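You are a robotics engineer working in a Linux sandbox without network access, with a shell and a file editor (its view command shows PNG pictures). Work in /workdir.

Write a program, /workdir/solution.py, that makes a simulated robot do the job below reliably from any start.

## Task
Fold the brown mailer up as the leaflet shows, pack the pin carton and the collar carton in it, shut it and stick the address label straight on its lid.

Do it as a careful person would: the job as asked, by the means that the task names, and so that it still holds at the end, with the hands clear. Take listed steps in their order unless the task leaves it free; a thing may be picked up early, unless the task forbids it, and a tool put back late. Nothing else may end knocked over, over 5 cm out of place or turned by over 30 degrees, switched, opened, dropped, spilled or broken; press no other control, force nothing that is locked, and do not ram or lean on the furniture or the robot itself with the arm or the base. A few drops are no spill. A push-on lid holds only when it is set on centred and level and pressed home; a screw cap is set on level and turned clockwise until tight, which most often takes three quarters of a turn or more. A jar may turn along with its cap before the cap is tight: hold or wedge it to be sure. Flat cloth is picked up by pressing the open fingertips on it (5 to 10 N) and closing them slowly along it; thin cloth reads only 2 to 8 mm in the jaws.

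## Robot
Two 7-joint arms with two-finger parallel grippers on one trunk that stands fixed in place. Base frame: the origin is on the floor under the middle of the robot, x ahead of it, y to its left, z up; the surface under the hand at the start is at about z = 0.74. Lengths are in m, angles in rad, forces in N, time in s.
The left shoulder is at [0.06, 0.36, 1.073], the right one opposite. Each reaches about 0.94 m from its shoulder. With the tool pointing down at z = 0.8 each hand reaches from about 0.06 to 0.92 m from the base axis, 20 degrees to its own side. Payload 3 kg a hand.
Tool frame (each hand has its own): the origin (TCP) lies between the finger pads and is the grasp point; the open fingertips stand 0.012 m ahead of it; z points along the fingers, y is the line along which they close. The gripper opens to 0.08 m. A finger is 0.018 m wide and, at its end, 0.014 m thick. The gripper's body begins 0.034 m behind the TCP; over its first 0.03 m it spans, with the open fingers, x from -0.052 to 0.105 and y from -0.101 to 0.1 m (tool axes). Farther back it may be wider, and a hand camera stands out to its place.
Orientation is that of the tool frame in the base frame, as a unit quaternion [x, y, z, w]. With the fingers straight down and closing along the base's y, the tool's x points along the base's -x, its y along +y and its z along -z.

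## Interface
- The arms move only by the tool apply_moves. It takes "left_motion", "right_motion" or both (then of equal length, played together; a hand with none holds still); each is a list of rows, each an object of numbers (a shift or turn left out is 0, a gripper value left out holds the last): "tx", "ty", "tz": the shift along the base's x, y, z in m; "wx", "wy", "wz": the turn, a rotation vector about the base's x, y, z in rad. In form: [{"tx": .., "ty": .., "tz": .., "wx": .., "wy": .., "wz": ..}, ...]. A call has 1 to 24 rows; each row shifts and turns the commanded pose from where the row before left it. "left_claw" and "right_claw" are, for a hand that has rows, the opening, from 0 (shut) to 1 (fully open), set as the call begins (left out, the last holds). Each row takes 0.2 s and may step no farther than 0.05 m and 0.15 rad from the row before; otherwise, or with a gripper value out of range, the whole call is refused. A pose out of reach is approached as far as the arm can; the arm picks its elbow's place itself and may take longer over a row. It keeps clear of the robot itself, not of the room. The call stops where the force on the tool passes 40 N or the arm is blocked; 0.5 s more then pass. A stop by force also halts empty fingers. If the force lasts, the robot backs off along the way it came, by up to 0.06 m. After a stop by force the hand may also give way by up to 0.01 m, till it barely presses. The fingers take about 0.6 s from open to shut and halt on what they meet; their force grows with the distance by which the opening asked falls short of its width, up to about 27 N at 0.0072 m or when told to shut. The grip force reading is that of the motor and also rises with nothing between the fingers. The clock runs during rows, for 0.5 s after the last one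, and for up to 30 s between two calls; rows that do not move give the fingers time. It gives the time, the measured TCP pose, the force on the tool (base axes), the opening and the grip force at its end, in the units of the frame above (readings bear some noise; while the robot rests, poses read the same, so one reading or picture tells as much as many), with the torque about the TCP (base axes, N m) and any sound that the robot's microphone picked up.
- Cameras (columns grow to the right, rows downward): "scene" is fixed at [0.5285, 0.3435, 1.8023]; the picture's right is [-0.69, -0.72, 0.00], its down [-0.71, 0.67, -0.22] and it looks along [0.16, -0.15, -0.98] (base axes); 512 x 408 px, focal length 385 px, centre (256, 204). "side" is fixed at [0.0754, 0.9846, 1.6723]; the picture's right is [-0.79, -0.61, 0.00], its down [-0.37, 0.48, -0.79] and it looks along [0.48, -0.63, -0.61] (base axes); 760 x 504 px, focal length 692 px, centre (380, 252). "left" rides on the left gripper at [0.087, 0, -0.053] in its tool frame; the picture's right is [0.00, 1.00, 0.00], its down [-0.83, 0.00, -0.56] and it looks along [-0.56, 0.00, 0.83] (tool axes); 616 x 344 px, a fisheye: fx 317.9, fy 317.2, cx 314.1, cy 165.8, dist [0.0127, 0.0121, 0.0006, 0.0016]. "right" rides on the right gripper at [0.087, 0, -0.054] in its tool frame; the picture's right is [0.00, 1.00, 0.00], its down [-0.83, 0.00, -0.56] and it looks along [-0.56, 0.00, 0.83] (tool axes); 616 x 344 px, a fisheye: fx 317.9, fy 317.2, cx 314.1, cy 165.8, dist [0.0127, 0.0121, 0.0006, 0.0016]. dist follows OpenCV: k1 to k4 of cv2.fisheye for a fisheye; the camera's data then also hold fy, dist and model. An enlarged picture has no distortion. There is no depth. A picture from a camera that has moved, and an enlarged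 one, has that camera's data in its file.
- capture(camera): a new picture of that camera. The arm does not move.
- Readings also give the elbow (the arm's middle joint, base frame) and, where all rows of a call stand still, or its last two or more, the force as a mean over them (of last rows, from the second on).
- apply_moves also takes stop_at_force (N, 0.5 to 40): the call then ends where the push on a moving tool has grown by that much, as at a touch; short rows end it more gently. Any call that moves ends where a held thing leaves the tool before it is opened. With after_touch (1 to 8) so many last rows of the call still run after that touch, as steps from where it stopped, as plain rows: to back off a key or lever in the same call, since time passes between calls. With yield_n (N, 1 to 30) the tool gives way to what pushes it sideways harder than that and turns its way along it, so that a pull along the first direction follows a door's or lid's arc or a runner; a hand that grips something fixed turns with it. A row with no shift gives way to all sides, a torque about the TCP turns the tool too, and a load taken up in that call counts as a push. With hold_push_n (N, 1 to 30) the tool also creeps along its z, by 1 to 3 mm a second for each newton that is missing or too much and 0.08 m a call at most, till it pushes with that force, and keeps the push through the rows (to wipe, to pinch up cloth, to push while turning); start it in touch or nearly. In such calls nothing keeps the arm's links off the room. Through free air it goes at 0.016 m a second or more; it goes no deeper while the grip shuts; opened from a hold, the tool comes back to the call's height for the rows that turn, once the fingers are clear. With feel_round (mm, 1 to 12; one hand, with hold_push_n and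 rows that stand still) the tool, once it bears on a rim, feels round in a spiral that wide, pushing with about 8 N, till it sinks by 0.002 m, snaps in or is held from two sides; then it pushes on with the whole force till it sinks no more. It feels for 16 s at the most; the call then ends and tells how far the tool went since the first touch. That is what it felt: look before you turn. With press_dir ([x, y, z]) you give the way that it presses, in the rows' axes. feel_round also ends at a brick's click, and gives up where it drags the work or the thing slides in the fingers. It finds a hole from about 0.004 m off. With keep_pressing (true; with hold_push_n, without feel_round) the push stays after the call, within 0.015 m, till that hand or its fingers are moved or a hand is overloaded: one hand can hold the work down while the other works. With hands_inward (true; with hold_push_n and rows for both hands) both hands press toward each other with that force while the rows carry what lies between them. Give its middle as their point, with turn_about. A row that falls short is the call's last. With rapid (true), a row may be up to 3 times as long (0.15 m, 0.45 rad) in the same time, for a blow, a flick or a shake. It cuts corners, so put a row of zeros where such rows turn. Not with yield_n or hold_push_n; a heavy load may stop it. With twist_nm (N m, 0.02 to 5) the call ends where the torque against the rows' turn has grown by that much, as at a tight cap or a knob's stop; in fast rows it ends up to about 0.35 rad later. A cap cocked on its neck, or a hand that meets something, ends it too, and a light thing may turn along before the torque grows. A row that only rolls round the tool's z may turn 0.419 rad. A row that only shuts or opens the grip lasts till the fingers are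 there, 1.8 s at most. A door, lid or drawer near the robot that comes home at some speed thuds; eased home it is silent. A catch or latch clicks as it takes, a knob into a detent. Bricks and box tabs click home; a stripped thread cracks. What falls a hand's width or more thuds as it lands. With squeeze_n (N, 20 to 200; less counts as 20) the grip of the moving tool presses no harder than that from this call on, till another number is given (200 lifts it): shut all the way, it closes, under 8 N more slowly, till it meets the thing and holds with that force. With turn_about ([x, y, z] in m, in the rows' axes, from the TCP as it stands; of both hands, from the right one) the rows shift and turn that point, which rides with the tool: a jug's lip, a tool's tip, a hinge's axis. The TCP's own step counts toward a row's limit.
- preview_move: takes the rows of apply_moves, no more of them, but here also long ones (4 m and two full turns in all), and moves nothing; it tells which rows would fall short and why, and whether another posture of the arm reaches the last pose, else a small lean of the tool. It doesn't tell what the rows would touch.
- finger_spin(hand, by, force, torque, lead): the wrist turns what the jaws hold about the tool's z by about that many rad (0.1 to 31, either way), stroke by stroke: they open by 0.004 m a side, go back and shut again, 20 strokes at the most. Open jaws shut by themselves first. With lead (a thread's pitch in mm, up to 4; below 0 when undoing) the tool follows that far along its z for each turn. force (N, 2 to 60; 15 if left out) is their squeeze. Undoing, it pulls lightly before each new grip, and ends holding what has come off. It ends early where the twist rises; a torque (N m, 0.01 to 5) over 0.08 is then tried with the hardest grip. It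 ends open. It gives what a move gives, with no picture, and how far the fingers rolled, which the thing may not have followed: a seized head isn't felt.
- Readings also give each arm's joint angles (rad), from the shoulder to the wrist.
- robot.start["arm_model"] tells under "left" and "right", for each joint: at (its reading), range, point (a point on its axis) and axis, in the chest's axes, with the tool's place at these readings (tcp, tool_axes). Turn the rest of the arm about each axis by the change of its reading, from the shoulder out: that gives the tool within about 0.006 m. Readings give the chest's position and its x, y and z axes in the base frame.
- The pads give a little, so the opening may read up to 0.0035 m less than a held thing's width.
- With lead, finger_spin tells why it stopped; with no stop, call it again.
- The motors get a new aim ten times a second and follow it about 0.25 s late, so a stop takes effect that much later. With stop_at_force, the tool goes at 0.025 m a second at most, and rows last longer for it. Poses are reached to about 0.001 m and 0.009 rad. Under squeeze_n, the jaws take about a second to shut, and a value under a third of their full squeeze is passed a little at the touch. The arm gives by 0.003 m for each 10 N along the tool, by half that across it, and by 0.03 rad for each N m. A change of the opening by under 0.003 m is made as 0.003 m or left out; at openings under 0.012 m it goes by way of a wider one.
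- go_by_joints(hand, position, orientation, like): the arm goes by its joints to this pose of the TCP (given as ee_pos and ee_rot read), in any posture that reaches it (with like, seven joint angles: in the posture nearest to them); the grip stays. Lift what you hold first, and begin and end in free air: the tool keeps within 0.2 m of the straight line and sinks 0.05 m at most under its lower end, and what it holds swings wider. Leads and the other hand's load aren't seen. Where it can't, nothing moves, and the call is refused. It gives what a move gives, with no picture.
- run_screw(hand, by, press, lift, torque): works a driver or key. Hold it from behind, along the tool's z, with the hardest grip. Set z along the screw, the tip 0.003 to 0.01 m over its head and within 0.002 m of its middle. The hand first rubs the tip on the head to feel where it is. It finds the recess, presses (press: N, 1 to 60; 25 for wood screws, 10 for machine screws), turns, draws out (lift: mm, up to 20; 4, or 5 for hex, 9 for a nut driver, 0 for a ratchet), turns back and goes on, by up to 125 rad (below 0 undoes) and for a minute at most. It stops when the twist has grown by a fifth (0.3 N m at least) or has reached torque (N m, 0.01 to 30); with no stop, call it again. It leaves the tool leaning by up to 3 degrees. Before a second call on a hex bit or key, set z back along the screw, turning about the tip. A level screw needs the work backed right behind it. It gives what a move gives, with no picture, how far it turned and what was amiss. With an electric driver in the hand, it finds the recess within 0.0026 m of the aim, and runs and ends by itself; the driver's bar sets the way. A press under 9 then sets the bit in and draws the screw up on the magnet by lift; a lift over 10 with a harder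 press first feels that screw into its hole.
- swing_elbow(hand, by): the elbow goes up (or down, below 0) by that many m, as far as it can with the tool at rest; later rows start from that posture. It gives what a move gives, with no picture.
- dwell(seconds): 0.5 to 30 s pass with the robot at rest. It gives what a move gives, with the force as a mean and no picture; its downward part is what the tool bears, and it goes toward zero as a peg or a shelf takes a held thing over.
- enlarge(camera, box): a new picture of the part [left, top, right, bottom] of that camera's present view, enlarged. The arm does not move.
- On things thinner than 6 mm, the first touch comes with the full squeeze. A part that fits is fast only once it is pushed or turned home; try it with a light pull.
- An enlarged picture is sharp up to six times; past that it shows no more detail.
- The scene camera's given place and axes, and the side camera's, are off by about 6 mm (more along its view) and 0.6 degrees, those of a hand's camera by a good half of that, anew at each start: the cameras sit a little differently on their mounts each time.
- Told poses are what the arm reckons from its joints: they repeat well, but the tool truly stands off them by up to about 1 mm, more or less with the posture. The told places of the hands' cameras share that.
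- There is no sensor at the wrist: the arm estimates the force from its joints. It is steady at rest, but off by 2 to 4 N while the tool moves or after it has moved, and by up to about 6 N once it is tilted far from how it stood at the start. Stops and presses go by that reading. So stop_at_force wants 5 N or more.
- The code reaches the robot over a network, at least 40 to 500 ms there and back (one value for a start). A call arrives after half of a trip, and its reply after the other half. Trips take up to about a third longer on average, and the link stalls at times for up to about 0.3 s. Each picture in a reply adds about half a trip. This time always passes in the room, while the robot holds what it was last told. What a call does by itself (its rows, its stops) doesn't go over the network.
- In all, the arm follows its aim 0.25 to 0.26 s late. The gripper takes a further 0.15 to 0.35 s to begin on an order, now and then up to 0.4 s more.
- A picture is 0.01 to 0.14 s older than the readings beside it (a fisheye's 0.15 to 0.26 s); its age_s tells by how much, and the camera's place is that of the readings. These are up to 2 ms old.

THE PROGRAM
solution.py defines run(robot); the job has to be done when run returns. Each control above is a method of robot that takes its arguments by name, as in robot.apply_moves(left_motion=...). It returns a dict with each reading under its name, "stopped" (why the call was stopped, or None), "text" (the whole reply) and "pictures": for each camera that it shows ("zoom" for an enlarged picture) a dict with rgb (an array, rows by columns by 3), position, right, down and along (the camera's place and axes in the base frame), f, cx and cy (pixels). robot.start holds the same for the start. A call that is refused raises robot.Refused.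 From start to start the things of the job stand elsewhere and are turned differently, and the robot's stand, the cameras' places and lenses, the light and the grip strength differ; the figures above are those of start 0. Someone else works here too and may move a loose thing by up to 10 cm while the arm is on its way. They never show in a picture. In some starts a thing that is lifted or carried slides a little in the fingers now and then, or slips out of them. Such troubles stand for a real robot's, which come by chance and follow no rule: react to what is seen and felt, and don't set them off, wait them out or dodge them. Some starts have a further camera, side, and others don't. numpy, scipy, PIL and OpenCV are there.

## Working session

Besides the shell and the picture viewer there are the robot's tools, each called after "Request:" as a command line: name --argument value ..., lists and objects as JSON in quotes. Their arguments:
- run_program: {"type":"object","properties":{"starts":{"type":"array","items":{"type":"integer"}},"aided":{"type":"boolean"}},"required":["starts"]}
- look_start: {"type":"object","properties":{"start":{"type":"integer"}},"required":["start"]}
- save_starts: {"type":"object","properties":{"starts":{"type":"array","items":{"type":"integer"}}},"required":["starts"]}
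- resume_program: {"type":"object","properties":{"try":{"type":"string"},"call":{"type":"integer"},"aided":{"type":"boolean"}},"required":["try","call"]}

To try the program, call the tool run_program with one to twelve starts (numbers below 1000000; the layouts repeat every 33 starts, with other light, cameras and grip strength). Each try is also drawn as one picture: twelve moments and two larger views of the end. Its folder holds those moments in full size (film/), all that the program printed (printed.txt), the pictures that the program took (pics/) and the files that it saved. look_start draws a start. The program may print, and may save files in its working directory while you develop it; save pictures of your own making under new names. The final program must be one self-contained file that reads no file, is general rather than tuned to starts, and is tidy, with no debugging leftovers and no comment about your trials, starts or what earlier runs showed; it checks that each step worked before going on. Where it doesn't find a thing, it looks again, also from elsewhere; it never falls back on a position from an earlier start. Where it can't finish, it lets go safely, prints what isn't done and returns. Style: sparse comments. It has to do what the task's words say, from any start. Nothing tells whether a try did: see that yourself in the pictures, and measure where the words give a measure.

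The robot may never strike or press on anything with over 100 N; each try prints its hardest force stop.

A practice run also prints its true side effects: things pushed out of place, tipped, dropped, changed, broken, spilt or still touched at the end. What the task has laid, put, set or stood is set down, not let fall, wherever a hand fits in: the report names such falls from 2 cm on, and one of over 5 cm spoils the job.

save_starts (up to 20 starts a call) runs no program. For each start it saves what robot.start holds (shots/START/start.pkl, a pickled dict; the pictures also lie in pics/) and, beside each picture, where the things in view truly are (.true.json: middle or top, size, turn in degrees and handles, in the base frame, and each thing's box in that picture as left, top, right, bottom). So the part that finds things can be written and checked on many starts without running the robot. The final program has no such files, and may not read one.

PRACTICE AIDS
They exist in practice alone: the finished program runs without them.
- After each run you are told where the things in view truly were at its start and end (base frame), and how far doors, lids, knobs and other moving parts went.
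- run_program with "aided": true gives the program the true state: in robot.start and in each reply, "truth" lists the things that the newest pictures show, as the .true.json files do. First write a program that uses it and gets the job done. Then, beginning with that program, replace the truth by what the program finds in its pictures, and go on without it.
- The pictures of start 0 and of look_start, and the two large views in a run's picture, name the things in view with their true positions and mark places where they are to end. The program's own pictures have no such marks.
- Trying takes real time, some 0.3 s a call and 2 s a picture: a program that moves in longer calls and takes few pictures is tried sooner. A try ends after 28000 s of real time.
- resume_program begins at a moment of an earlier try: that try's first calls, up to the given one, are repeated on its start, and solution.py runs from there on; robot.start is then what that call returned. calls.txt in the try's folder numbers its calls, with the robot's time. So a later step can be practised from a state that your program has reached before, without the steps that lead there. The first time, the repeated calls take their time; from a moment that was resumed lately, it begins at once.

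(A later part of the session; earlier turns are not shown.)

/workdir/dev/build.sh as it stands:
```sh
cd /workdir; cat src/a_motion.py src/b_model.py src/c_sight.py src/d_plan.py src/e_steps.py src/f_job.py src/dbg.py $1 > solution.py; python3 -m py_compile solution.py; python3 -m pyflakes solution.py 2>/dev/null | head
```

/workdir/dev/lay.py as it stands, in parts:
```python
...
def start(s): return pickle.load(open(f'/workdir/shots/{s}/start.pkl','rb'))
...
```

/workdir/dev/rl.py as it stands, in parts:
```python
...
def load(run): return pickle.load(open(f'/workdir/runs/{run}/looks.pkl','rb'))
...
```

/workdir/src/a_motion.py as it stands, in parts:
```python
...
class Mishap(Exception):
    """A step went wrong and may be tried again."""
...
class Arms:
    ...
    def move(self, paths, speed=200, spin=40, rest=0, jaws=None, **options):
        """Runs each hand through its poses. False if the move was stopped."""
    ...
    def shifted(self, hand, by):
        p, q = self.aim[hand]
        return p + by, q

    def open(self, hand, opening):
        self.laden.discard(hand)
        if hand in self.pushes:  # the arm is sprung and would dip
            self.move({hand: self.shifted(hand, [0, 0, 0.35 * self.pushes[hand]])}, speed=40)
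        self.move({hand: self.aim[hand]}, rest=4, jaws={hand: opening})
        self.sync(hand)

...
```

```bash
cd /workdir && R=runs/073_start100; grep -v '^\.$\|^ *$' $R/printed.txt | sed 's/L e\[[^]]*\] //; s/lbe=.. lfe=.. //' | cut -c1-200 | head -60
```

```text
[1] survey t=780 blank [558.  81. -90.] err [ 1.4  1.9 -0.2] cartons [([-202.9, -284.2,   16. ]), ([ 217.1, -257.8,  -18.7])] edge 302.0 places [([480.,  60.]), ([560.,  80.])] room 63 24
[21]   look t=831 at [557.  87. -91.] err [-0.7  2.2 -0.5] misfit [109, 2399] bw=84 fw=88 lid=5 rfe=86 riw=65 row=52 rwt=51 tf=21
[32] go1 F[-1 -5 17] w3 R e[-0 -0 1] F[0 2 -1] w80 M [2 -0 2] 1 t0 bw=84 fw=90 lid=5 rfe=86 riw=65 row=52 rwt=51 tf=20
[37] go2 F[-2 -5 19] w3 R e[-0 -0 0] F[0 2 1] w80 M [2 -0 2] 1 t0 bw=88 fw=90 lid=7 rfe=86 riw=65 row=52 rwt=51 tf=21
[41] go3 F[-0 -3 18] w3 R e[-1 -1 0] F[-1 0 0] w80 M [2 -0 2] -0 t0 bw=85 fw=90 lid=7 rfe=86 riw=65 row=52 rwt=51 tf=21
[45] go4 F[-2 -6 23] w3 R e[-1 -2 1] F[-0 1 -1] w80 M [2 -0 2] -0 t0 bw=85 fw=90 lid=7 rfe=86 riw=65 row=52 rwt=51 tf=21
[51] go5 F[0 -3 20] w3 R e[0 0 -1] F[-1 2 -0] w80 M [2 -0 2] -0 t0 bw=85 fw=90 lid=7 rbe=86 rfe=86 riw=65 row=51 rwt=51 tf=21
[55] go6 F[0 -3 19] w3 R e[1 0 -1] F[2 1 -2] w80 M [2 -0 2] 1 t0 bw=85 fw=90 lid=7 rbe=90 rfe=90 riw=65 row=90 rwt=51 tf=21
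[59] go7 F[-3 -3 17] w3 R e[1 0 -0] F[1 3 0] w54 M [2 -0 2] 1 t0 bw=85 fw=90 lid=7 rbe=90 rfe=90 riw=65 row=90 rwt=51 tf=21
[63] go8 F[-1 -2 17] w3 R e[0 1 -1] F[1 2 0] w54 M [2 -0 2] 1 t0 bw=85 fw=90 lid=7 rbe=89 rfe=89 riw=65 row=87 rwt=51 tf=21
[70] go9 F[-1 -1 -2] w34 R e[-2 1 1] F[-3 -0 4] w52 M [1 1 1] 1 t0 bw=84 fw=90 lid=6 rbe=88 rfe=89 riw=95 row=82 rwt=34 tf=21
[74] go10 F[-1 -1 -2] w34 R e[0 1 -2] F[1 0 1] w38 M [3 1 1] 1 t0 bw=85 fw=90 lid=6 rbe=89 rfe=89 riw=83 row=87 rwt=62 tf=21
[78] go11 F[-1 -1 -2] w34 R e[-0 1 -1] F[1 0 2] w24 M [1 1 1] -0 t0 bw=84 fw=89 lid=6 rbe=89 rfe=89 riw=91 row=89 rwt=71 tf=21
[82] go12 F[-1 -1 -2] w34 R e[0 1 -1] F[-0 -0 1] w18 M [0 1 3] 1 t1 bw=84 fw=89 lid=6 rbe=89 rfe=89 riw=95 row=89 rwt=74 tf=21
[86] go13 F[-1 -1 -2] w34 R e[0 1 -1] F[-1 -0 1] w15 M [2 1 2] -0 t1 bw=84 fw=89 lid=6 rbe=89 rfe=89 riw=99 row=89 rwt=73 tf=21
[90] go14 F[-1 -0 -2] w34 R e[0 1 -1] F[-1 -0 1] w9 M [0 2 2] -0 t0 bw=84 fw=89 lid=6 rbe=90 rfe=90 riw=111 row=90 rwt=69 tf=21
[93]    seat 17 19 23.6 w9.1
[94]    seat 12 28 23.1 w9.1
[95]   > ['seat_tab'] heard: click
[95]    seat 8 32 21.5 w9.1
[98] go15 F[-1 -1 -2] w34 R e[-2 1 6] F[1 -2 14] w40 M [-1 2 1] -0 t0 bw=88 fw=89 lid=5 rbe=90 rfe=90 riw=87 row=90 rwt=92 tf=21
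[102] go16 F[-2 -1 -1] w34 R e[0 0 -1] F[0 1 -0] w40 M [1 6 3] 2 t2 bw=88 fw=89 lid=4 rbe=89 rfe=89 riw=87 row=90 rwt=92 tf=20
[103] roll a side wall in
[111]   look t=935 at [563.  87. -88.] err [-0.1  0.6 -0.3] misfit [0, 3854, 3854] bw=88 fw=89 lid=5 rbe=89 rfe=89 riw=87 row=90 rwt=92 tf=20
[112] end address label [ 453. -143.   75.] yaw 2.0 tilt 0
[112] end pin carton [-477.   71.   10.] yaw -92.0 tilt 0
[112] end collar carton [-480.  -64.    9.] yaw 88.0 tilt 0
[112] bw=88 fw=89 lid=5 rbe=89 rfe=89 riw=87 row=90 rwt=92 tf=20
[112] end t=935
```

```bash
cd /workdir && python3 dev/mkres.py 069_start103 479 'job.pack(); job.shut()'; bash dev/build.sh dev/x.py
```

```text
(no output)
```

Request:
resume_program --try "069_start103" --call 479 --aided true

```text
start 103: the program ran to its end; ended at 1437 s after 86 calls; force stops 0; side effects: pk collars is still touched; pin carton was let fall 4 cm into its place; picture: runs/074_start103/film.png
truly, at the start (base frame, m): brown mailer middle [0.617, -0.047, 0.742], turned 149.0 degrees; pin carton middle [0.542, 0.286, 0.75], turned 29.0 degrees; brown mailer inside top [0.615, -0.05, 0.743], turned 149.0 degrees; collar carton middle [0.516, 0.394, 0.749], turned 51.0 degrees; address label middle [0.648, -0.369, 0.815], turned -87.0 degrees; label feeder middle [0.693, -0.367, 0.777], turned -87.0 degrees; brown mailer left lid wing middle [0.619, -0.239, 0.742], turned to 0.0 degrees (shut 90.0, open 0.0); brown mailer tuck flap middle [0.493, -0.255, 0.742], turned to -0.0 degrees (shut 90.0, open 0.0); brown mailer lid middle [0.533, -0.188, 0.742], turned to 0.0 degrees (shut 90.0, open 0.0); brown mailer left back ear middle [0.667, -0.172, 0.741], turned to 0.0 degrees (shut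 90.0, open 0.0); brown mailer back wall middle [0.574, -0.118, 0.741], turned to 0.0 degrees (shut 90.0, open 0.0); brown mailer left outer wall middle [0.72, -0.108, 0.742], turned to -0.0 degrees (shut 90.0, open 0.0); brown mailer right lid wing middle [0.447, -0.137, 0.742], turned to -0.0 degrees (shut 90.0, open 0.0); brown mailer left wall top middle [0.75, -0.126, 0.742], turned to -0.0 degrees (shut 90.0, open 0.0); brown mailer left inner wall middle [0.779, -0.143, 0.742], turned to -0.0 degrees (shut 90.0, open 0.0); brown mailer right back ear middle [0.483, -0.062, 0.741], turned to 0.0 degrees (shut 90.0, open 0.0)
truly, at the end (base frame, m): brown mailer middle [0.554, 0.006, 0.741], turned -92.0 degrees; pin carton middle [0.551, 0.034, 0.753], turned -5.0 degrees; brown mailer inside top [0.558, 0.006, 0.743], turned -92.0 degrees; collar carton middle [0.389, 0.591, 1.046], turned 134.0 degrees; address label middle [0.648, -0.369, 0.815], turned -87.0 degrees
truly, parts that move: brown mailer left lid wing turns from 90 (shut) to 0 (open) degrees: 0 at the start, -0.3 to 0 on the way, -0.3 at the end; brown mailer tuck flap turns from 90 (shut) to 0 (open) degrees: -0 at the start, -0 to 46.2 on the way, 18.1 at the end; brown mailer lid turns from 90 (shut) to 0 (open) degrees: 0 at the start, 0 to 16.7 on the way, 3.8 at the end; brown mailer left back ear turns from 90 (shut) to 0 (open) degrees: 0 at the start, -22.2 to 150.6 on the way, 86.8 at the end; brown mailer back wall turns from 90 (shut) to 0 (open) degrees: 0 at the start, -0.1 to 146 on the way, 88.9 at the end; brown mailer left outer wall turns from 90 (shut) to 0 (open) degrees: -0 at the start, -1.4 to 0.2 on the way, 0.2 at the end; brown mailer right lid wing turns from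 90 (shut) to 0 (open) degrees: -0 at the start, -0 to 0.5 on the way, 0.1 at the end; brown mailer left wall top turns from 90 (shut) to 0 (open) degrees: -0 at the start, -1.4 to 14.3 on the way, -1.4 at the end
```

```bash
cd /workdir && R=runs/074_start103; grep -v '^\.$\|^ *$' $R/printed.txt | sed 's/lbe=.. lfe=.. //; s/rbe=.*rwt=..//' | cut -c1-170 | head -60
```

```text
[1] survey t=1235 blank [549.   2. -87.] err [-4.8 -3.6  5.5] cartons [([-10. , 252.9,  32.5]), ([ 41.7, 103.4, -58.8])] edge 350.0 places [([528.,  60.]), ([545.,   0.])
[7]   look t=1239 at [554.   6. -92.] err [-0.1 -0.1  0.2] misfit [8351] lfe=87 liw=6 rfe=89 riw=88 row=90 rwt=92 tf=18
[35]   look t=1309 at [576. 136. 134.] err [  21.7  130.  -133.9] misfit [99999] bw=89 fw=90 liw=6 lid=4  tf=18
[63]   look t=1376 at [576. 133. 134.] err [  21.8  127.1 -134.3] misfit [99999] bw=89 fw=90 liw=6 lid=4  tf=18
FAILED the mailer doesn't look as it should
[86] end address label [371. 107.  75.] yaw 5.0 tilt 0
[86] end pin carton [-28.  -4.  13.] yaw 87.0 tilt 0
[86] end collar carton [-579. -185.  306.] yaw -134.0 tilt 3
[86] bw=89 fw=90 liw=6 lid=4  tf=18
[86] end t=1436
```

```bash
cd /workdir && cat > dev/inject.py <<'EOF'

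_go = Arms.go
_run = run
INJ = {}
def _spy_go(self, hand, path, jaws=None, **options):
    if INJ.get('left') and traceback.extract_stack()[-2].name == 'pack_carton' and options.get('speed') == 120:
        INJ['seen'] += 1
        if INJ['seen'] == INJ['which']:
            INJ['left'] = False
            a, b = path[-2], path[-1]
            way = (b[0] - a[0]) / np.linalg.norm(b[0] - a[0])
            _go(self, hand, path[:-1] + [(a[0] + way * (200 + INJ['x']), a[1])], speed=120)
            self.laden.discard(hand)
            self.move({hand: self.shifted(hand, way * 30)}, speed=100, jaws={hand: 62})
            raise Mishap(f"INJECTED drop at {INJ['x']}")
    return _go(self, hand, path, jaws, **options)
Arms.go = _spy_go
def run(robot):
    k = int(abs(robot.start['left_ee_pos'][0]) * 10000 + abs(robot.start['right_ee_pos'][1]) * 10000) % 8
    which, x = [(1, -190), (2, -165), (1, -140), (2, -120), (1, -70), (2, -40), (2, -190), (1, -165)][k]
    INJ.update(left=True, seen=0, which=which, x=x)
    _run(robot)
EOF
bash dev/build.sh dev/inject.py; python3 - <<'EOF'
import glob, pickle
for f in sorted(glob.glob('/workdir/shots/*/start.pkl'), key=lambda f: int(f.split('/')[-2])):
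    s = pickle.load(open(f, 'rb'))
    print(f.split('/')[-2], int(abs(s['left_ee_pos'][0]) * 10000 + abs(s['right_ee_pos'][1]) * 10000) % 8, end=' | ')
EOF
```

```text
0 6 | 1 2 | 2 2 | 3 3 | 4 0 | 5 0 | 6 2 | 7 0 | 8 6 | 9 2 | 10 6 | 11 4 | 12 5 | 13 6 | 14 6 | 15 0 | 16 5 | 17 1 | 18 2 | 19 6 | 20 5 | 21 6 | 22 1 | 23 0 | 24 4 | 25 7 | 26 6 | 27 6 | 28 3 | 29 1 | 30 6 | 31 2 | 32 4 | 
```

```bash
cd /workdir && ls && ls dev src && cat dev/inject.py && wc -l src/*.py solution.py && cat dev/build.sh dev/final.py
```

```text
__pycache__
dev
old
pics
runs
shots
solution.py
src
src_ctx10
src_ctx9
start0
dev:
a.png
b.png
build.sh
cart.py
clear.py
col.py
e1.py
e2.py
e3.py
e4.py
e5.py
e6.py
e7.py
e8.py
ed.py
ends.py
final.py
final_v1.py
geom.py
inh.py
inject.py
inside.py
kin.py
lab.py
lab2.py
lab3.py
lab4.py
lab5.py
lab6.py
last.sh
lay.py
lg.sh
lib0.py
lidchk.py
lint.py
logs.sh
maps.py
mkres.py
p.py
p1.py
p2.py
p3.py
p4.py
reach.py
reach.txt
rect.py
rl.py
rl2.py
s3.py
s4.py
s5.py
s6.py
s7.py
s8.py
seat.py
sheet.py
sheet0.png
sheet1.png
sheet2.png
show.sh
sweep.py
t1.py
table.py
tile.py
x.py

src:
a_motion.py
b_model.py
c_sight.py
d_plan.py
dbg.py
e_steps.py
f_job.py
r.py

_go = Arms.go
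_run = run
INJ = {}
def _spy_go(self, hand, path, jaws=None, **options):
    if INJ.get('left') and traceback.extract_stack()[-2].name == 'pack_carton' and options.get('speed') == 120:
        INJ['seen'] += 1
        if INJ['seen'] == INJ['which']:
            INJ['left'] = False
            a, b = path[-2], path[-1]
            way = (b[0] - a[0]) / np.linalg.norm(b[0] - a[0])
            _go(self, hand, path[:-1] + [(a[0] + way * (200 + INJ['x']), a[1])], speed=120)
            self.laden.discard(hand)
            self.move({hand: self.shifted(hand, way * 30)}, speed=100, jaws={hand: 62})
            raise Mishap(f"INJECTED drop at {INJ['x']}")
    return _go(self, hand, path, jaws, **options)
Arms.go = _spy_go
def run(robot):
    k = int(abs(robot.start['left_ee_pos'][0]) * 10000 + abs(robot.start['right_ee_pos'][1]) * 10000) % 8
    which, x = [(1, -190), (2, -165), (1, -140), (2, -120), (1, -70), (2, -40), (2, -190), (1, -165)][k]
    INJ.update(left=True, seen=0, which=which, x=x)
    _run(robot)
   351 src/a_motion.py
    93 src/b_model.py
   307 src/c_sight.py
    83 src/d_plan.py
    83 src/dbg.py
   650 src/e_steps.py
   306 src/f_job.py
    36 src/r.py
  1895 solution.py
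  3804 total
cd /workdir; cat src/a_motion.py src/b_model.py src/c_sight.py src/d_plan.py src/e_steps.py src/f_job.py src/dbg.py $1 > solution.py; python3 -m py_compile solution.py; python3 -m pyflakes solution.py 2>/dev/null | head
import re
parts = ['a_motion', 'b_model', 'c_sight', 'd_plan', 'e_steps', 'f_job']
text = ''.join(open(f'/workdir/src/{p}.py').read() for p in parts)
lines = [l for l in text.split('\n') if not re.match(r'\s*(note|dbg_look|dbg_survey|dbg_end|dbg_force)\(', l)]
text = '\n'.join(lines).replace('dbg_wrap(robot)', 'robot')
assert 'dbg' not in text and 'note(' not in text and 'terr(' not in text
open('/workdir/solution.py', 'w').write(text.rstrip('\n') + '\n')
print('long lines', [(i + 1, len(l)) for i, l in enumerate(text.split('\n')) if len(l) > 120])
```

Request:
run_program --starts '[113,110,35,100,3,11,12,17,22,25,28,2]' --aided true

```text
start 113: the program ran to its end; ended at 1874 s after 790 calls; force stops 0; side effects: none; picture: runs/075_start113/film.png
truly, at the start (base frame, m): brown mailer middle [0.603, 0.239, 0.741], turned -73.0 degrees; pin carton middle [0.76, 0.581, 0.75], turned 121.0 degrees; brown mailer inside top [0.607, 0.24, 0.743], turned -73.0 degrees; collar carton middle [0.644, 0.453, 0.749], turned -80.0 degrees; address label middle [0.634, -0.19, 0.815], turned -95.0 degrees; brown mailer left inner wall middle [0.549, 0.419, 0.741], turned to -0.0 degrees (shut 90.0, open 0.0); brown mailer left wall top middle [0.559, 0.387, 0.741], turned to -0.0 degrees (shut 90.0, open 0.0); brown mailer left front ear middle [0.494, 0.318, 0.741], turned to -0.0 degrees (shut 90.0, open 0.0); brown mailer left outer wall middle [0.569, 0.354, 0.741], turned to -0.0 degrees (shut 90.0, open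 0.0); brown mailer left back ear middle [0.651, 0.365, 0.741], turned to 0.0 degrees (shut 90.0, open 0.0); brown mailer front wall middle [0.524, 0.215, 0.741], turned to 0.0 degrees (shut 90.0, open 0.0); brown mailer back wall middle [0.683, 0.263, 0.741], turned to -0.0 degrees (shut 90.0, open 0.0); brown mailer left lid wing middle [0.732, 0.382, 0.741], turned to 0.0 degrees (shut 90.0, open 0.0); brown mailer right front ear middle [0.556, 0.112, 0.741], turned to -0.0 degrees (shut 90.0, open 0.0); brown mailer lid middle [0.761, 0.286, 0.741], turned to -0.0 degrees (shut 90.0, open 0.0); brown mailer right outer wall middle [0.638, 0.124, 0.741], turned to -0.0 degrees (shut 90.0, open 0.0)
truly, at the end (base frame, m): brown mailer middle [0.584, 0.21, 0.741], turned -90.0 degrees; pin carton middle [0.587, 0.237, 0.753], turned 179.0 degrees; brown mailer inside top [0.588, 0.21, 0.743], turned -90.0 degrees; collar carton middle [0.586, 0.182, 0.752], turned 0.0 degrees; address label middle [0.583, 0.194, 0.804], turned -90.0 degrees; brown mailer left wall top middle [0.584, 0.295, 0.804], turned to 91.6 degrees (shut 90.0, open 0.0)
truly, parts that move: brown mailer left inner wall turns from 90 (shut) to 0 (open) degrees: -0 at the start, -0 to 110.5 on the way, 87.7 at the end; brown mailer left wall top turns from 90 (shut) to 0 (open) degrees: -0 at the start, -0.4 to 97.9 on the way, 91.6 at the end; brown mailer left front ear turns from 90 (shut) to 0 (open) degrees: -0 at the start, -26.4 to 152.5 on the way, 89.4 at the end; brown mailer left outer wall turns from 90 (shut) to 0 (open) degrees: -0 at the start, -1.3 to 90.4 on the way, 89.6 at the end; brown mailer left back ear turns from 90 (shut) to 0 (open) degrees: 0 at the start,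 -27.8 to 148.3 on the way, 89.5 at the end; brown mailer front wall turns from 90 (shut) to 0 (open) degrees: 0 at the start, 0 to 146.1 on the way, 89.2 at the end; brown mailer back wall turns from 90 (shut) to 0 (open) degrees: -0 at the start, -0.1 to 148.4 on the way, 91.2 at the end; brown mailer left lid wing turns from 90 (shut) to 0 (open) degrees: 0 at the start, 0 to 158.4 on the way, 93 at the end

start 110: the program ran to its end; ended at 1860 s after 725 calls; force stops 0; side effects: none; picture: runs/075_start110/film.png
truly, at the start (base frame, m): brown mailer middle [0.62, 0.12, 0.741], turned -124.0 degrees; pin carton middle [0.6, 0.49, 0.75], turned 36.0 degrees; brown mailer inside top [0.623, 0.118, 0.743], turned -124.0 degrees; collar carton middle [0.768, 0.419, 0.749], turned 150.0 degrees; address label middle [0.78, -0.236, 0.815], turned -63.0 degrees; brown mailer right inner wall middle [0.515, -0.037, 0.741], turned to -0.0 degrees (shut 90.0, open 0.0); brown mailer right wall top middle [0.533, -0.009, 0.741], turned to -0.0 degrees (shut 90.0, open 0.0); brown mailer right front ear middle [0.492, 0.076, 0.741], turned to -0.0 degrees (shut 90.0, open 0.0); brown mailer right outer wall middle [0.553, 0.02, 0.741], turned to -0.0 degrees (shut 90.0, open 0.0); brown mailer left front ear middle [0.612, 0.255, 0.741], turned to -0.0 degrees (shut 90.0, open 0.0); brown mailer right back ear middle [0.627, -0.015, 0.741], turned to 0.0 degrees (shut 90.0, open 0.0); brown mailer front wall middle [0.551, 0.166, 0.741], turned to 0.0 degrees (shut 90.0, open 0.0); brown mailer right lid wing middle [0.7, -0.054, 0.741], turned to 0.0 degrees (shut 90.0, open 0.0); brown mailer left outer wall middle [0.686, 0.22, 0.741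], turned to -0.0 degrees (shut 90.0, open 0.0); brown mailer left wall top middle [0.706, 0.249, 0.741], turned to -0.0 degrees (shut 90.0, open 0.0); brown mailer back wall middle [0.689, 0.074, 0.741], turned to -0.0 degrees (shut 90.0, open 0.0)
truly, at the end (base frame, m): brown mailer middle [0.554, 0.031, 0.741], turned -91.0 degrees; pin carton middle [0.558, 0.056, 0.753], turned -2.0 degrees; brown mailer inside top [0.558, 0.031, 0.743], turned -91.0 degrees; collar carton middle [0.556, 0.004, 0.752], turned 179.0 degrees; address label middle [0.554, 0.013, 0.804], turned -91.0 degrees
truly, parts that move: brown mailer right inner wall turns from 90 (shut) to 0 (open) degrees: -0 at the start, -0 to 110.5 on the way, 86.8 at the end; brown mailer right wall top turns from 90 (shut) to 0 (open) degrees: -0 at the start, -0.7 to 97.9 on the way, 92.5 at the end; brown mailer right front ear turns from 90 (shut) to 0 (open) degrees: -0 at the start, -27.9 to 149.7 on the way, 89.4 at the end; brown mailer right outer wall turns from 90 (shut) to 0 (open) degrees: -0 at the start, -0.1 to 90.4 on the way, 89.6 at the end; brown mailer left front ear turns from 90 (shut) to 0 (open) degrees: -0 at the start, -27.9 to 151.4 on the way, 89.4 at the end; brown mailer right back ear turns from 90 (shut) to 0 (open) degrees: 0 at the start, -27.9 to 149.7 on the way, 89.5 at the end; brown mailer front wall turns from 90 (shut) to 0 (open) degrees: 0 at the start, 0 to 147.1 on the way, 89.2 at the end; brown mailer right lid wing turns from 90 (shut) to 0 (open) degrees: 0 at the start, 0 to 158.3 on the way, 93 at the end

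start 35: the program ran to its end; ended at 1740 s after 725 calls; force stops 0; side effects: none; picture: runs/075_start35/film.png
truly, at the start (base frame, m): brown mailer middle [0.637, 0.239, 0.741], turned -171.0 degrees; pin carton middle [0.539, 0.488, 0.75], turned 40.0 degrees; brown mailer inside top [0.637, 0.235, 0.743], turned -171.0 degrees; collar carton middle [0.634, 0.409, 0.749], turned 93.0 degrees; address label middle [0.787, -0.2, 0.815], turned -61.0 degrees; brown mailer right front ear middle [0.518, 0.303, 0.741], turned to -0.0 degrees (shut 90.0, open 0.0); brown mailer front wall middle [0.624, 0.321, 0.741], turned to 0.0 degrees (shut 90.0, open 0.0); brown mailer right outer wall middle [0.518, 0.221, 0.741], turned to -0.0 degrees (shut 90.0, open 0.0); brown mailer right wall top middle [0.484, 0.215, 0.741], turned to -0.0 degrees (shut 90.0, open 0.0); brown mailer right inner wall middle [0.45, 0.21, 0.741], turned to -0.0 degrees (shut 90.0, open 0.0); brown mailer right lid wing middle [0.564, 0.061, 0.741], turned to 0.0 degrees (shut 90.0, open 0.0); brown mailer left front ear middle [0.73, 0.337, 0.741], turned to -0.0 degrees (shut 90.0, open 0.0); brown mailer tuck flap middle [0.675, 0.0, 0.741], turned to -0.0 degrees (shut 90.0, open 0.0); brown mailer right back ear middle [0.543, 0.142, 0.741], turned to 0.0 degrees (shut 90.0, open 0.0); brown mailer lid middle [0.663, 0.077, 0.741], turned to -0.0 degrees (shut 90.0, open 0.0); brown mailer back wall middle [0.65, 0.157, 0.741], turned to -0.0 degrees (shut 90.0, open 0.0)
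truly, at the end (base frame, m): brown mailer middle [0.557, 0.017, 0.741], turned -90.0 degrees; pin carton middle [0.562, 0.046, 0.753], turned -1.0 degrees; collar carton middle [0.563, -0.01, 0.752], turned 180.0 degrees; address label middle [0.556, 0.001, 0.804], turned -90.0 degrees
truly, parts that move: brown mailer right front ear turns from 90 (shut) to 0 (open) degrees: -0 at the start, -27.9 to 150.3 on the way, 89.4 at the end; brown mailer front wall turns from 90 (shut) to 0 (open) degrees: 0 at the start, 0 to 147.1 on the way, 89.2 at the end; brown mailer right outer wall turns from 90 (shut) to 0 (open) degrees: -0 at the start, -0.1 to 90.4 on the way, 89.6 at the end; brown mailer right wall top turns from 90 (shut) to 0 (open) degrees: -0 at the start, -0.6 to 97 on the way, 91.1 at the end; brown mailer right inner wall turns from 90 (shut) to 0 (open) degrees: -0 at the start, -0 to 110.7 on the way, 88.2 at the end; brown mailer right lid wing turns from 90 (shut) to 0 (open) degrees: 0 at the start, 0 to 158.7 on the way, 92.8 at the end; brown mailer left front ear turns from 90 (shut) to 0 (open) degrees: -0 at the start, -27.9 to 152.8 on the way, 89.4 at the end; brown mailer tuck flap turns from 90 (shut) to 0 (open) degrees: -0 at the start, -0 to 115.5 on the way, 88.1 at the end

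start 100: the program ran to its end; ended at 1725 s after 782 calls; force stops 0; side effects: none; picture: runs/075_start100/film.png
truly, at the start (base frame, m): brown mailer middle [0.5, -0.035, 0.741], turned 119.0 degrees; pin carton middle [0.412, 0.279, 0.75], turned -164.0 degrees; brown mailer inside top [0.497, -0.037, 0.743], turned 119.0 degrees; collar carton middle [0.696, 0.303, 0.749], turned -18.0 degrees; address label middle [0.436, -0.372, 0.815], turned -86.0 degrees; brown mailer left back ear middle [0.481, -0.169, 0.741], turned to 0.0 degrees (shut 90.0, open 0.0); brown mailer left wall top middle [0.575, -0.171, 0.741], turned to -0.0 degrees (shut 90.0, open 0.0); brown mailer left outer wall middle [0.558, -0.14, 0.741], turned to -0.0 degrees (shut 90.0, open 0.0); brown mailer left inner wall middle [0.592, -0.2, 0.741], turned to -0.0 degrees (shut 90.0, open 0.0); brown mailer left lid wing middle [0.405, -0.202, 0.741], turned to 0.0 degrees (shut 90.0, open 0.0); label feeder middle [0.481, -0.369, 0.777], turned -86.0 degrees; brown mailer back wall middle [0.428, -0.075, 0.741], turned to -0.0 degrees (shut 90.0, open 0.0); brown mailer left front ear middle [0.624, -0.09, 0.741], turned to -0.0 degrees (shut 90.0, open 0.0); brown mailer lid middle [0.356, -0.115, 0.741], turned to -0.0 degrees (shut 90.0, open 0.0); brown mailer front wall middle [0.573, 0.005, 0.741], turned to 0.0 degrees (shut 90.0, open 0.0); brown mailer right inner wall middle [0.409, 0.13, 0.741], turned to -0.0 degrees (shut 90.0, open 0.0)
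truly, at the end (base frame, m): brown mailer middle [0.556, 0.082, 0.741], turned -90.0 degrees; pin carton middle [0.561, 0.107, 0.753], turned 178.0 degrees; brown mailer inside top [0.56, 0.082, 0.743], turned -90.0 degrees; collar carton middle [0.559, 0.055, 0.752], turned 0.0 degrees; address label middle [0.555, 0.063, 0.804], turned -90.0 degrees; label feeder middle [0.481, -0.369, 0.777], turned -86.0 degrees
truly, parts that move: brown mailer left back ear turns from 90 (shut) to 0 (open) degrees: 0 at the start, -22.7 to 147.6 on the way, 89.5 at the end; brown mailer left wall top turns from 90 (shut) to 0 (open) degrees: -0 at the start, -0.6 to 98.3 on the way, 92 at the end; brown mailer left outer wall turns from 90 (shut) to 0 (open) degrees: -0 at the start, -1.1 to 90.4 on the way, 89.6 at the end; brown mailer left inner wall turns from 90 (shut) to 0 (open) degrees: -0 at the start, -0 to 109.8 on the way, 87.3 at the end; brown mailer left lid wing turns from 90 (shut) to 0 (open) degrees: 0 at the start, 0 to 159.5 on the way, 92.8 at the end; brown mailer back wall turns from 90 (shut) to 0 (open) degrees: -0 at the start, -0.1 to 146.2 on the way, 91.1 at the end; brown mailer left front ear turns from 90 (shut) to 0 (open) degrees: -0 at the start, -55.3 to 151 on the way, 89.4 at the end; brown mailer lid turns from 90 (shut) to 0 (open) degrees: -0 at the start, -1 to 91.5 on the way, 91.5 at the end

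start 3: the program ran to its end; ended at 1645 s after 722 calls; force stops 0; side effects: none; picture: runs/075_start3/film.png
truly, at the start (base frame, m): brown mailer middle [0.609, 0.137, 0.741], turned -115.0 degrees; pin carton middle [0.682, 0.469, 0.75], turned -78.0 degrees; brown mailer inside top [0.613, 0.135, 0.743], turned -115.0 degrees; collar carton middle [0.784, 0.421, 0.749], turned 118.0 degrees; address label middle [0.71, -0.268, 0.815], turned -66.0 degrees; brown mailer right inner wall middle [0.529, -0.034, 0.741], turned to -0.0 degrees (shut 90.0, open 0.0); brown mailer right wall top middle [0.543, -0.004, 0.741], turned to -0.0 degrees (shut 90.0, open 0.0); brown mailer right outer wall middle [0.558, 0.028, 0.741], turned to -0.0 degrees (shut 90.0, open 0.0); brown mailer right front ear middle [0.49, 0.074, 0.741], turned to -0.0 degrees (shut 90.0, open 0.0); brown mailer left front ear middle [0.581, 0.269, 0.741], turned to -0.0 degrees (shut 90.0, open 0.0); brown mailer right back ear middle [0.637, 0.005, 0.741], turned to 0.0 degrees (shut 90.0, open 0.0); brown mailer front wall middle [0.534, 0.172, 0.741], turned to 0.0 degrees (shut 90.0, open 0.0); brown mailer left outer wall middle [0.66, 0.245, 0.741], turned to -0.0 degrees (shut 90.0, open 0.0); brown mailer left wall top middle [0.674, 0.277, 0.741], turned to -0.0 degrees (shut 90.0, open 0.0); brown mailer left inner wall middle [0.689, 0.308, 0.741], turned to -0.0 degrees (shut 90.0, open 0.0); brown mailer right lid wing middle [0.716, -0.023, 0.741], turned to 0.0 degrees (shut 90.0, open 0.0)
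truly, at the end (base frame, m): brown mailer middle [0.55, 0.101, 0.741], turned -90.0 degrees; pin carton middle [0.556, 0.127, 0.753], turned -1.0 degrees; brown mailer inside top [0.554, 0.101, 0.743], turned -90.0 degrees; collar carton middle [0.557, 0.074, 0.752], turned -180.0 degrees; address label middle [0.551, 0.082, 0.804], turned -90.0 degrees
truly, parts that move: brown mailer right inner wall turns from 90 (shut) to 0 (open) degrees: -0 at the start, -0 to 111 on the way, 90 at the end; brown mailer right wall top turns from 90 (shut) to 0 (open) degrees: -0 at the start, -0 to 96.8 on the way, 89.3 at the end; brown mailer right outer wall turns from 90 (shut) to 0 (open) degrees: -0 at the start, -0.1 to 90.4 on the way, 89.6 at the end; brown mailer right front ear turns from 90 (shut) to 0 (open) degrees: -0 at the start, -29.2 to 151.2 on the way, 89.4 at the end; brown mailer left front ear turns from 90 (shut) to 0 (open) degrees: -0 at the start, -29.2 to 150.2 on the way, 89.4 at the end; brown mailer right back ear turns from 90 (shut) to 0 (open) degrees: 0 at the start, -23.9 to 147.8 on the way, 89.5 at the end; brown mailer front wall turns from 90 (shut) to 0 (open) degrees: 0 at the start, 0 to 147.5 on the way, 89.2 at the end; brown mailer left outer wall turns from 90 (shut) to 0 (open) degrees: -0 at the start, -1.3 to 90.4 on the way, 89.6 at the end

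start 11: the program ran to its end; ended at 1507 s after 663 calls; force stops 4, the hardest at 42 N; side effects: pk pins was dropped, not set down; pin carton was let fall 8 cm into its place; picture: runs/075_start11/film.png
truly, at the start (base frame, m): brown mailer middle [0.62, 0.12, 0.741], turned -124.0 degrees; pin carton middle [0.6, 0.49, 0.75], turned 36.0 degrees; brown mailer inside top [0.623, 0.118, 0.743], turned -124.0 degrees; collar carton middle [0.768, 0.419, 0.749], turned 150.0 degrees; address label middle [0.78, -0.236, 0.815], turned -63.0 degrees; brown mailer left front ear middle [0.612, 0.255, 0.741], turned to -0.0 degrees (shut 90.0, open 0.0); brown mailer front wall middle [0.551, 0.166, 0.741], turned to 0.0 degrees (shut 90.0, open 0.0); brown mailer right inner wall middle [0.515, -0.037, 0.741], turned to -0.0 degrees (shut 90.0, open 0.0); brown mailer right wall top middle [0.533, -0.009, 0.741], turned to -0.0 degrees (shut 90.0, open 0.0); brown mailer left outer wall middle [0.686, 0.22, 0.741], turned to -0.0 degrees (shut 90.0, open 0.0); brown mailer right front ear middle [0.492, 0.076, 0.741], turned to -0.0 degrees (shut 90.0, open 0.0); brown mailer left wall top middle [0.706, 0.249, 0.741], turned to -0.0 degrees (shut 90.0, open 0.0); brown mailer right outer wall middle [0.553, 0.02, 0.741], turned to -0.0 degrees (shut 90.0, open 0.0); brown mailer left inner wall middle [0.725, 0.277, 0.741], turned to -0.0 degrees (shut 90.0, open 0.0); brown mailer right back ear middle [0.627, -0.015, 0.741], turned to 0.0 degrees (shut 90.0, open 0.0); brown mailer left back ear middle [0.747, 0.164, 0.741], turned to 0.0 degrees (shut 90.0, open 0.0)
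truly, at the end (base frame, m): brown mailer middle [0.543, 0.025, 0.741], turned -86.0 degrees; pin carton middle [0.534, 0.066, 0.753], turned 4.0 degrees; brown mailer inside top [0.547, 0.025, 0.743], turned -86.0 degrees; collar carton middle [0.546, -0.004, 0.752], turned -176.0 degrees; address label middle [0.78, -0.236, 0.815], turned -63.0 degrees; brown mailer left wall top middle [0.538, 0.11, 0.804], turned to 91.5 degrees (shut 90.0, open 0.0); brown mailer right wall top middle [0.549, -0.06, 0.805], turned to 89.6 degrees (shut 90.0, open 0.0); brown mailer left lid wing middle [0.538, 0.1, 0.789], turned to 93.9 degrees (shut 90.0, open 0.0); brown mailer right lid wing middle [0.548, -0.051, 0.789], turned to 91.8 degrees (shut 90.0, open 0.0); brown mailer right front ear middle [0.52, -0.062, 0.772], turned to 89.4 degrees (shut 90.0, open 0.0); brown mailer left front ear middle [0.509, 0.108, 0.772], turned to 89.4 degrees (shut 90.0, open 0.0); brown mailer left outer wall middle [0.538, 0.113, 0.773], turned to 89.6 degrees (shut 90.0, open 0.0); brown mailer right outer wall middle [0.549, -0.063, 0.773], turned to 89.6 degrees (shut 90.0, open 0.0); brown mailer left inner wall middle [0.538, 0.106, 0.774], turned to 87.9 degrees (shut 90.0, open 0.0); brown mailer right inner wall middle [0.548, -0.056, 0.774], turned to 89.7 degrees (shut 90.0, open 0.0); brown mailer left back ear middle [0.567, 0.112, 0.772], turned to 89.4 degrees (shut 90.0, open 0.0)
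truly, parts that move: brown mailer left front ear turns from 90 (shut) to 0 (open) degrees: -0 at the start, -27.9 to 154.3 on the way, 89.4 at the end; brown mailer front wall turns from 90 (shut) to 0 (open) degrees: 0 at the start, 0 to 147 on the way, 89.6 at the end; brown mailer right inner wall turns from 90 (shut) to 0 (open) degrees: -0 at the start, -0 to 110.1 on the way, 89.7 at the end; brown mailer right wall top turns from 90 (shut) to 0 (open) degrees: -0 at the start, -0.1 to 97.4 on the way, 89.6 at the end; brown mailer left outer wall turns from 90 (shut) to 0 (open) degrees: -0 at the start, -1.3 to 90.4 on the way, 89.6 at the end; brown mailer right front ear turns from 90 (shut) to 0 (open) degrees: -0 at the start, -27.9 to 150.6 on the way, 89.4 at the end; brown mailer left wall top turns from 90 (shut) to 0 (open) degrees: -0 at the start, -0.7 to 98 on the way, 91.5 at the end; brown mailer right outer wall turns from 90 (shut) to 0 (open) degrees: -0 at the start, -0.1 to 90.4 on the way, 89.6 at the end

start 12: the program ran to its end; ended at 1313 s after 648 calls; force stops 1, the hardest at 40 N; side effects: pk collars was dropped, not set down; collar carton was let fall 6 cm into its place; picture: runs/075_start12/film.png
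truly, at the start (base frame, m): brown mailer middle [0.508, 0.077, 0.741], turned -73.0 degrees; pin carton middle [0.564, 0.371, 0.75], turned -6.0 degrees; brown mailer inside top [0.512, 0.078, 0.743], turned -73.0 degrees; collar carton middle [0.746, 0.293, 0.749], turned -119.0 degrees; address label middle [0.609, -0.272, 0.815], turned -98.0 degrees; label feeder middle [0.653, -0.278, 0.777], turned -98.0 degrees; brown mailer left back ear middle [0.554, 0.203, 0.741], turned to 0.0 degrees (shut 90.0, open 0.0); brown mailer left inner wall middle [0.453, 0.257, 0.741], turned to -0.0 degrees (shut 90.0, open 0.0); brown mailer left lid wing middle [0.636, 0.221, 0.741], turned to 0.0 degrees (shut 90.0, open 0.0); brown mailer left wall top middle [0.463, 0.225, 0.741], turned to -0.0 degrees (shut 90.0, open 0.0); brown mailer right inner wall middle [0.564, -0.104, 0.741], turned to -0.0 degrees (shut 90.0, open 0.0); brown mailer left outer wall middle [0.473, 0.191, 0.741], turned to -0.0 degrees (shut 90.0, open 0.0); brown mailer right wall top middle [0.554, -0.071, 0.741], turned to -0.0 degrees (shut 90.0, open 0.0); brown mailer right outer wall middle [0.544, -0.038, 0.741], turned to -0.0 degrees (shut 90.0, open 0.0); brown mailer right back ear middle [0.618, -0.002, 0.741], turned to 0.0 degrees (shut 90.0, open 0.0); brown mailer right front ear middle [0.462, -0.05, 0.741], turned to -0.0 degrees (shut 90.0, open 0.0)
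truly, at the end (base frame, m): brown mailer middle [0.559, 0.127, 0.741], turned -93.0 degrees; pin carton middle [0.566, 0.15, 0.753], turned -4.0 degrees; brown mailer inside top [0.563, 0.126, 0.743], turned -93.0 degrees; collar carton middle [0.556, 0.144, 0.772], turned -5.0 degrees; address label middle [0.56, 0.109, 0.804], turned -94.0 degrees
truly, parts that move: brown mailer left back ear turns from 90 (shut) to 0 (open) degrees: 0 at the start, -27 to 148.5 on the way, 89.5 at the end; brown mailer left inner wall turns from 90 (shut) to 0 (open) degrees: -0 at the start, -0 to 108.8 on the way, 87.2 at the end; brown mailer left lid wing turns from 90 (shut) to 0 (open) degrees: 0 at the start, 0 to 160.3 on the way, 93.2 at the end; brown mailer left wall top turns from 90 (shut) to 0 (open) degrees: -0 at the start, -0.9 to 98.2 on the way, 92.2 at the end; brown mailer right inner wall turns from 90 (shut) to 0 (open) degrees: -0 at the start, -0 to 111.4 on the way, 88.5 at the end; brown mailer left outer wall turns from 90 (shut) to 0 (open) degrees: -0 at the start, -1 to 90.4 on the way, 89.6 at the end; brown mailer right wall top turns from 90 (shut) to 0 (open) degrees: -0 at the start, -0.4 to 96.8 on the way, 90.8 at the end; brown mailer right outer wall turns from 90 (shut) to 0 (open) degrees: -0 at the start, -0.2 to 90.4 on the way, 89.6 at the end

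start 17: the program ran to its end; ended at 1461 s after 671 calls; force stops 0; side effects: none; picture: runs/075_start17/film.png
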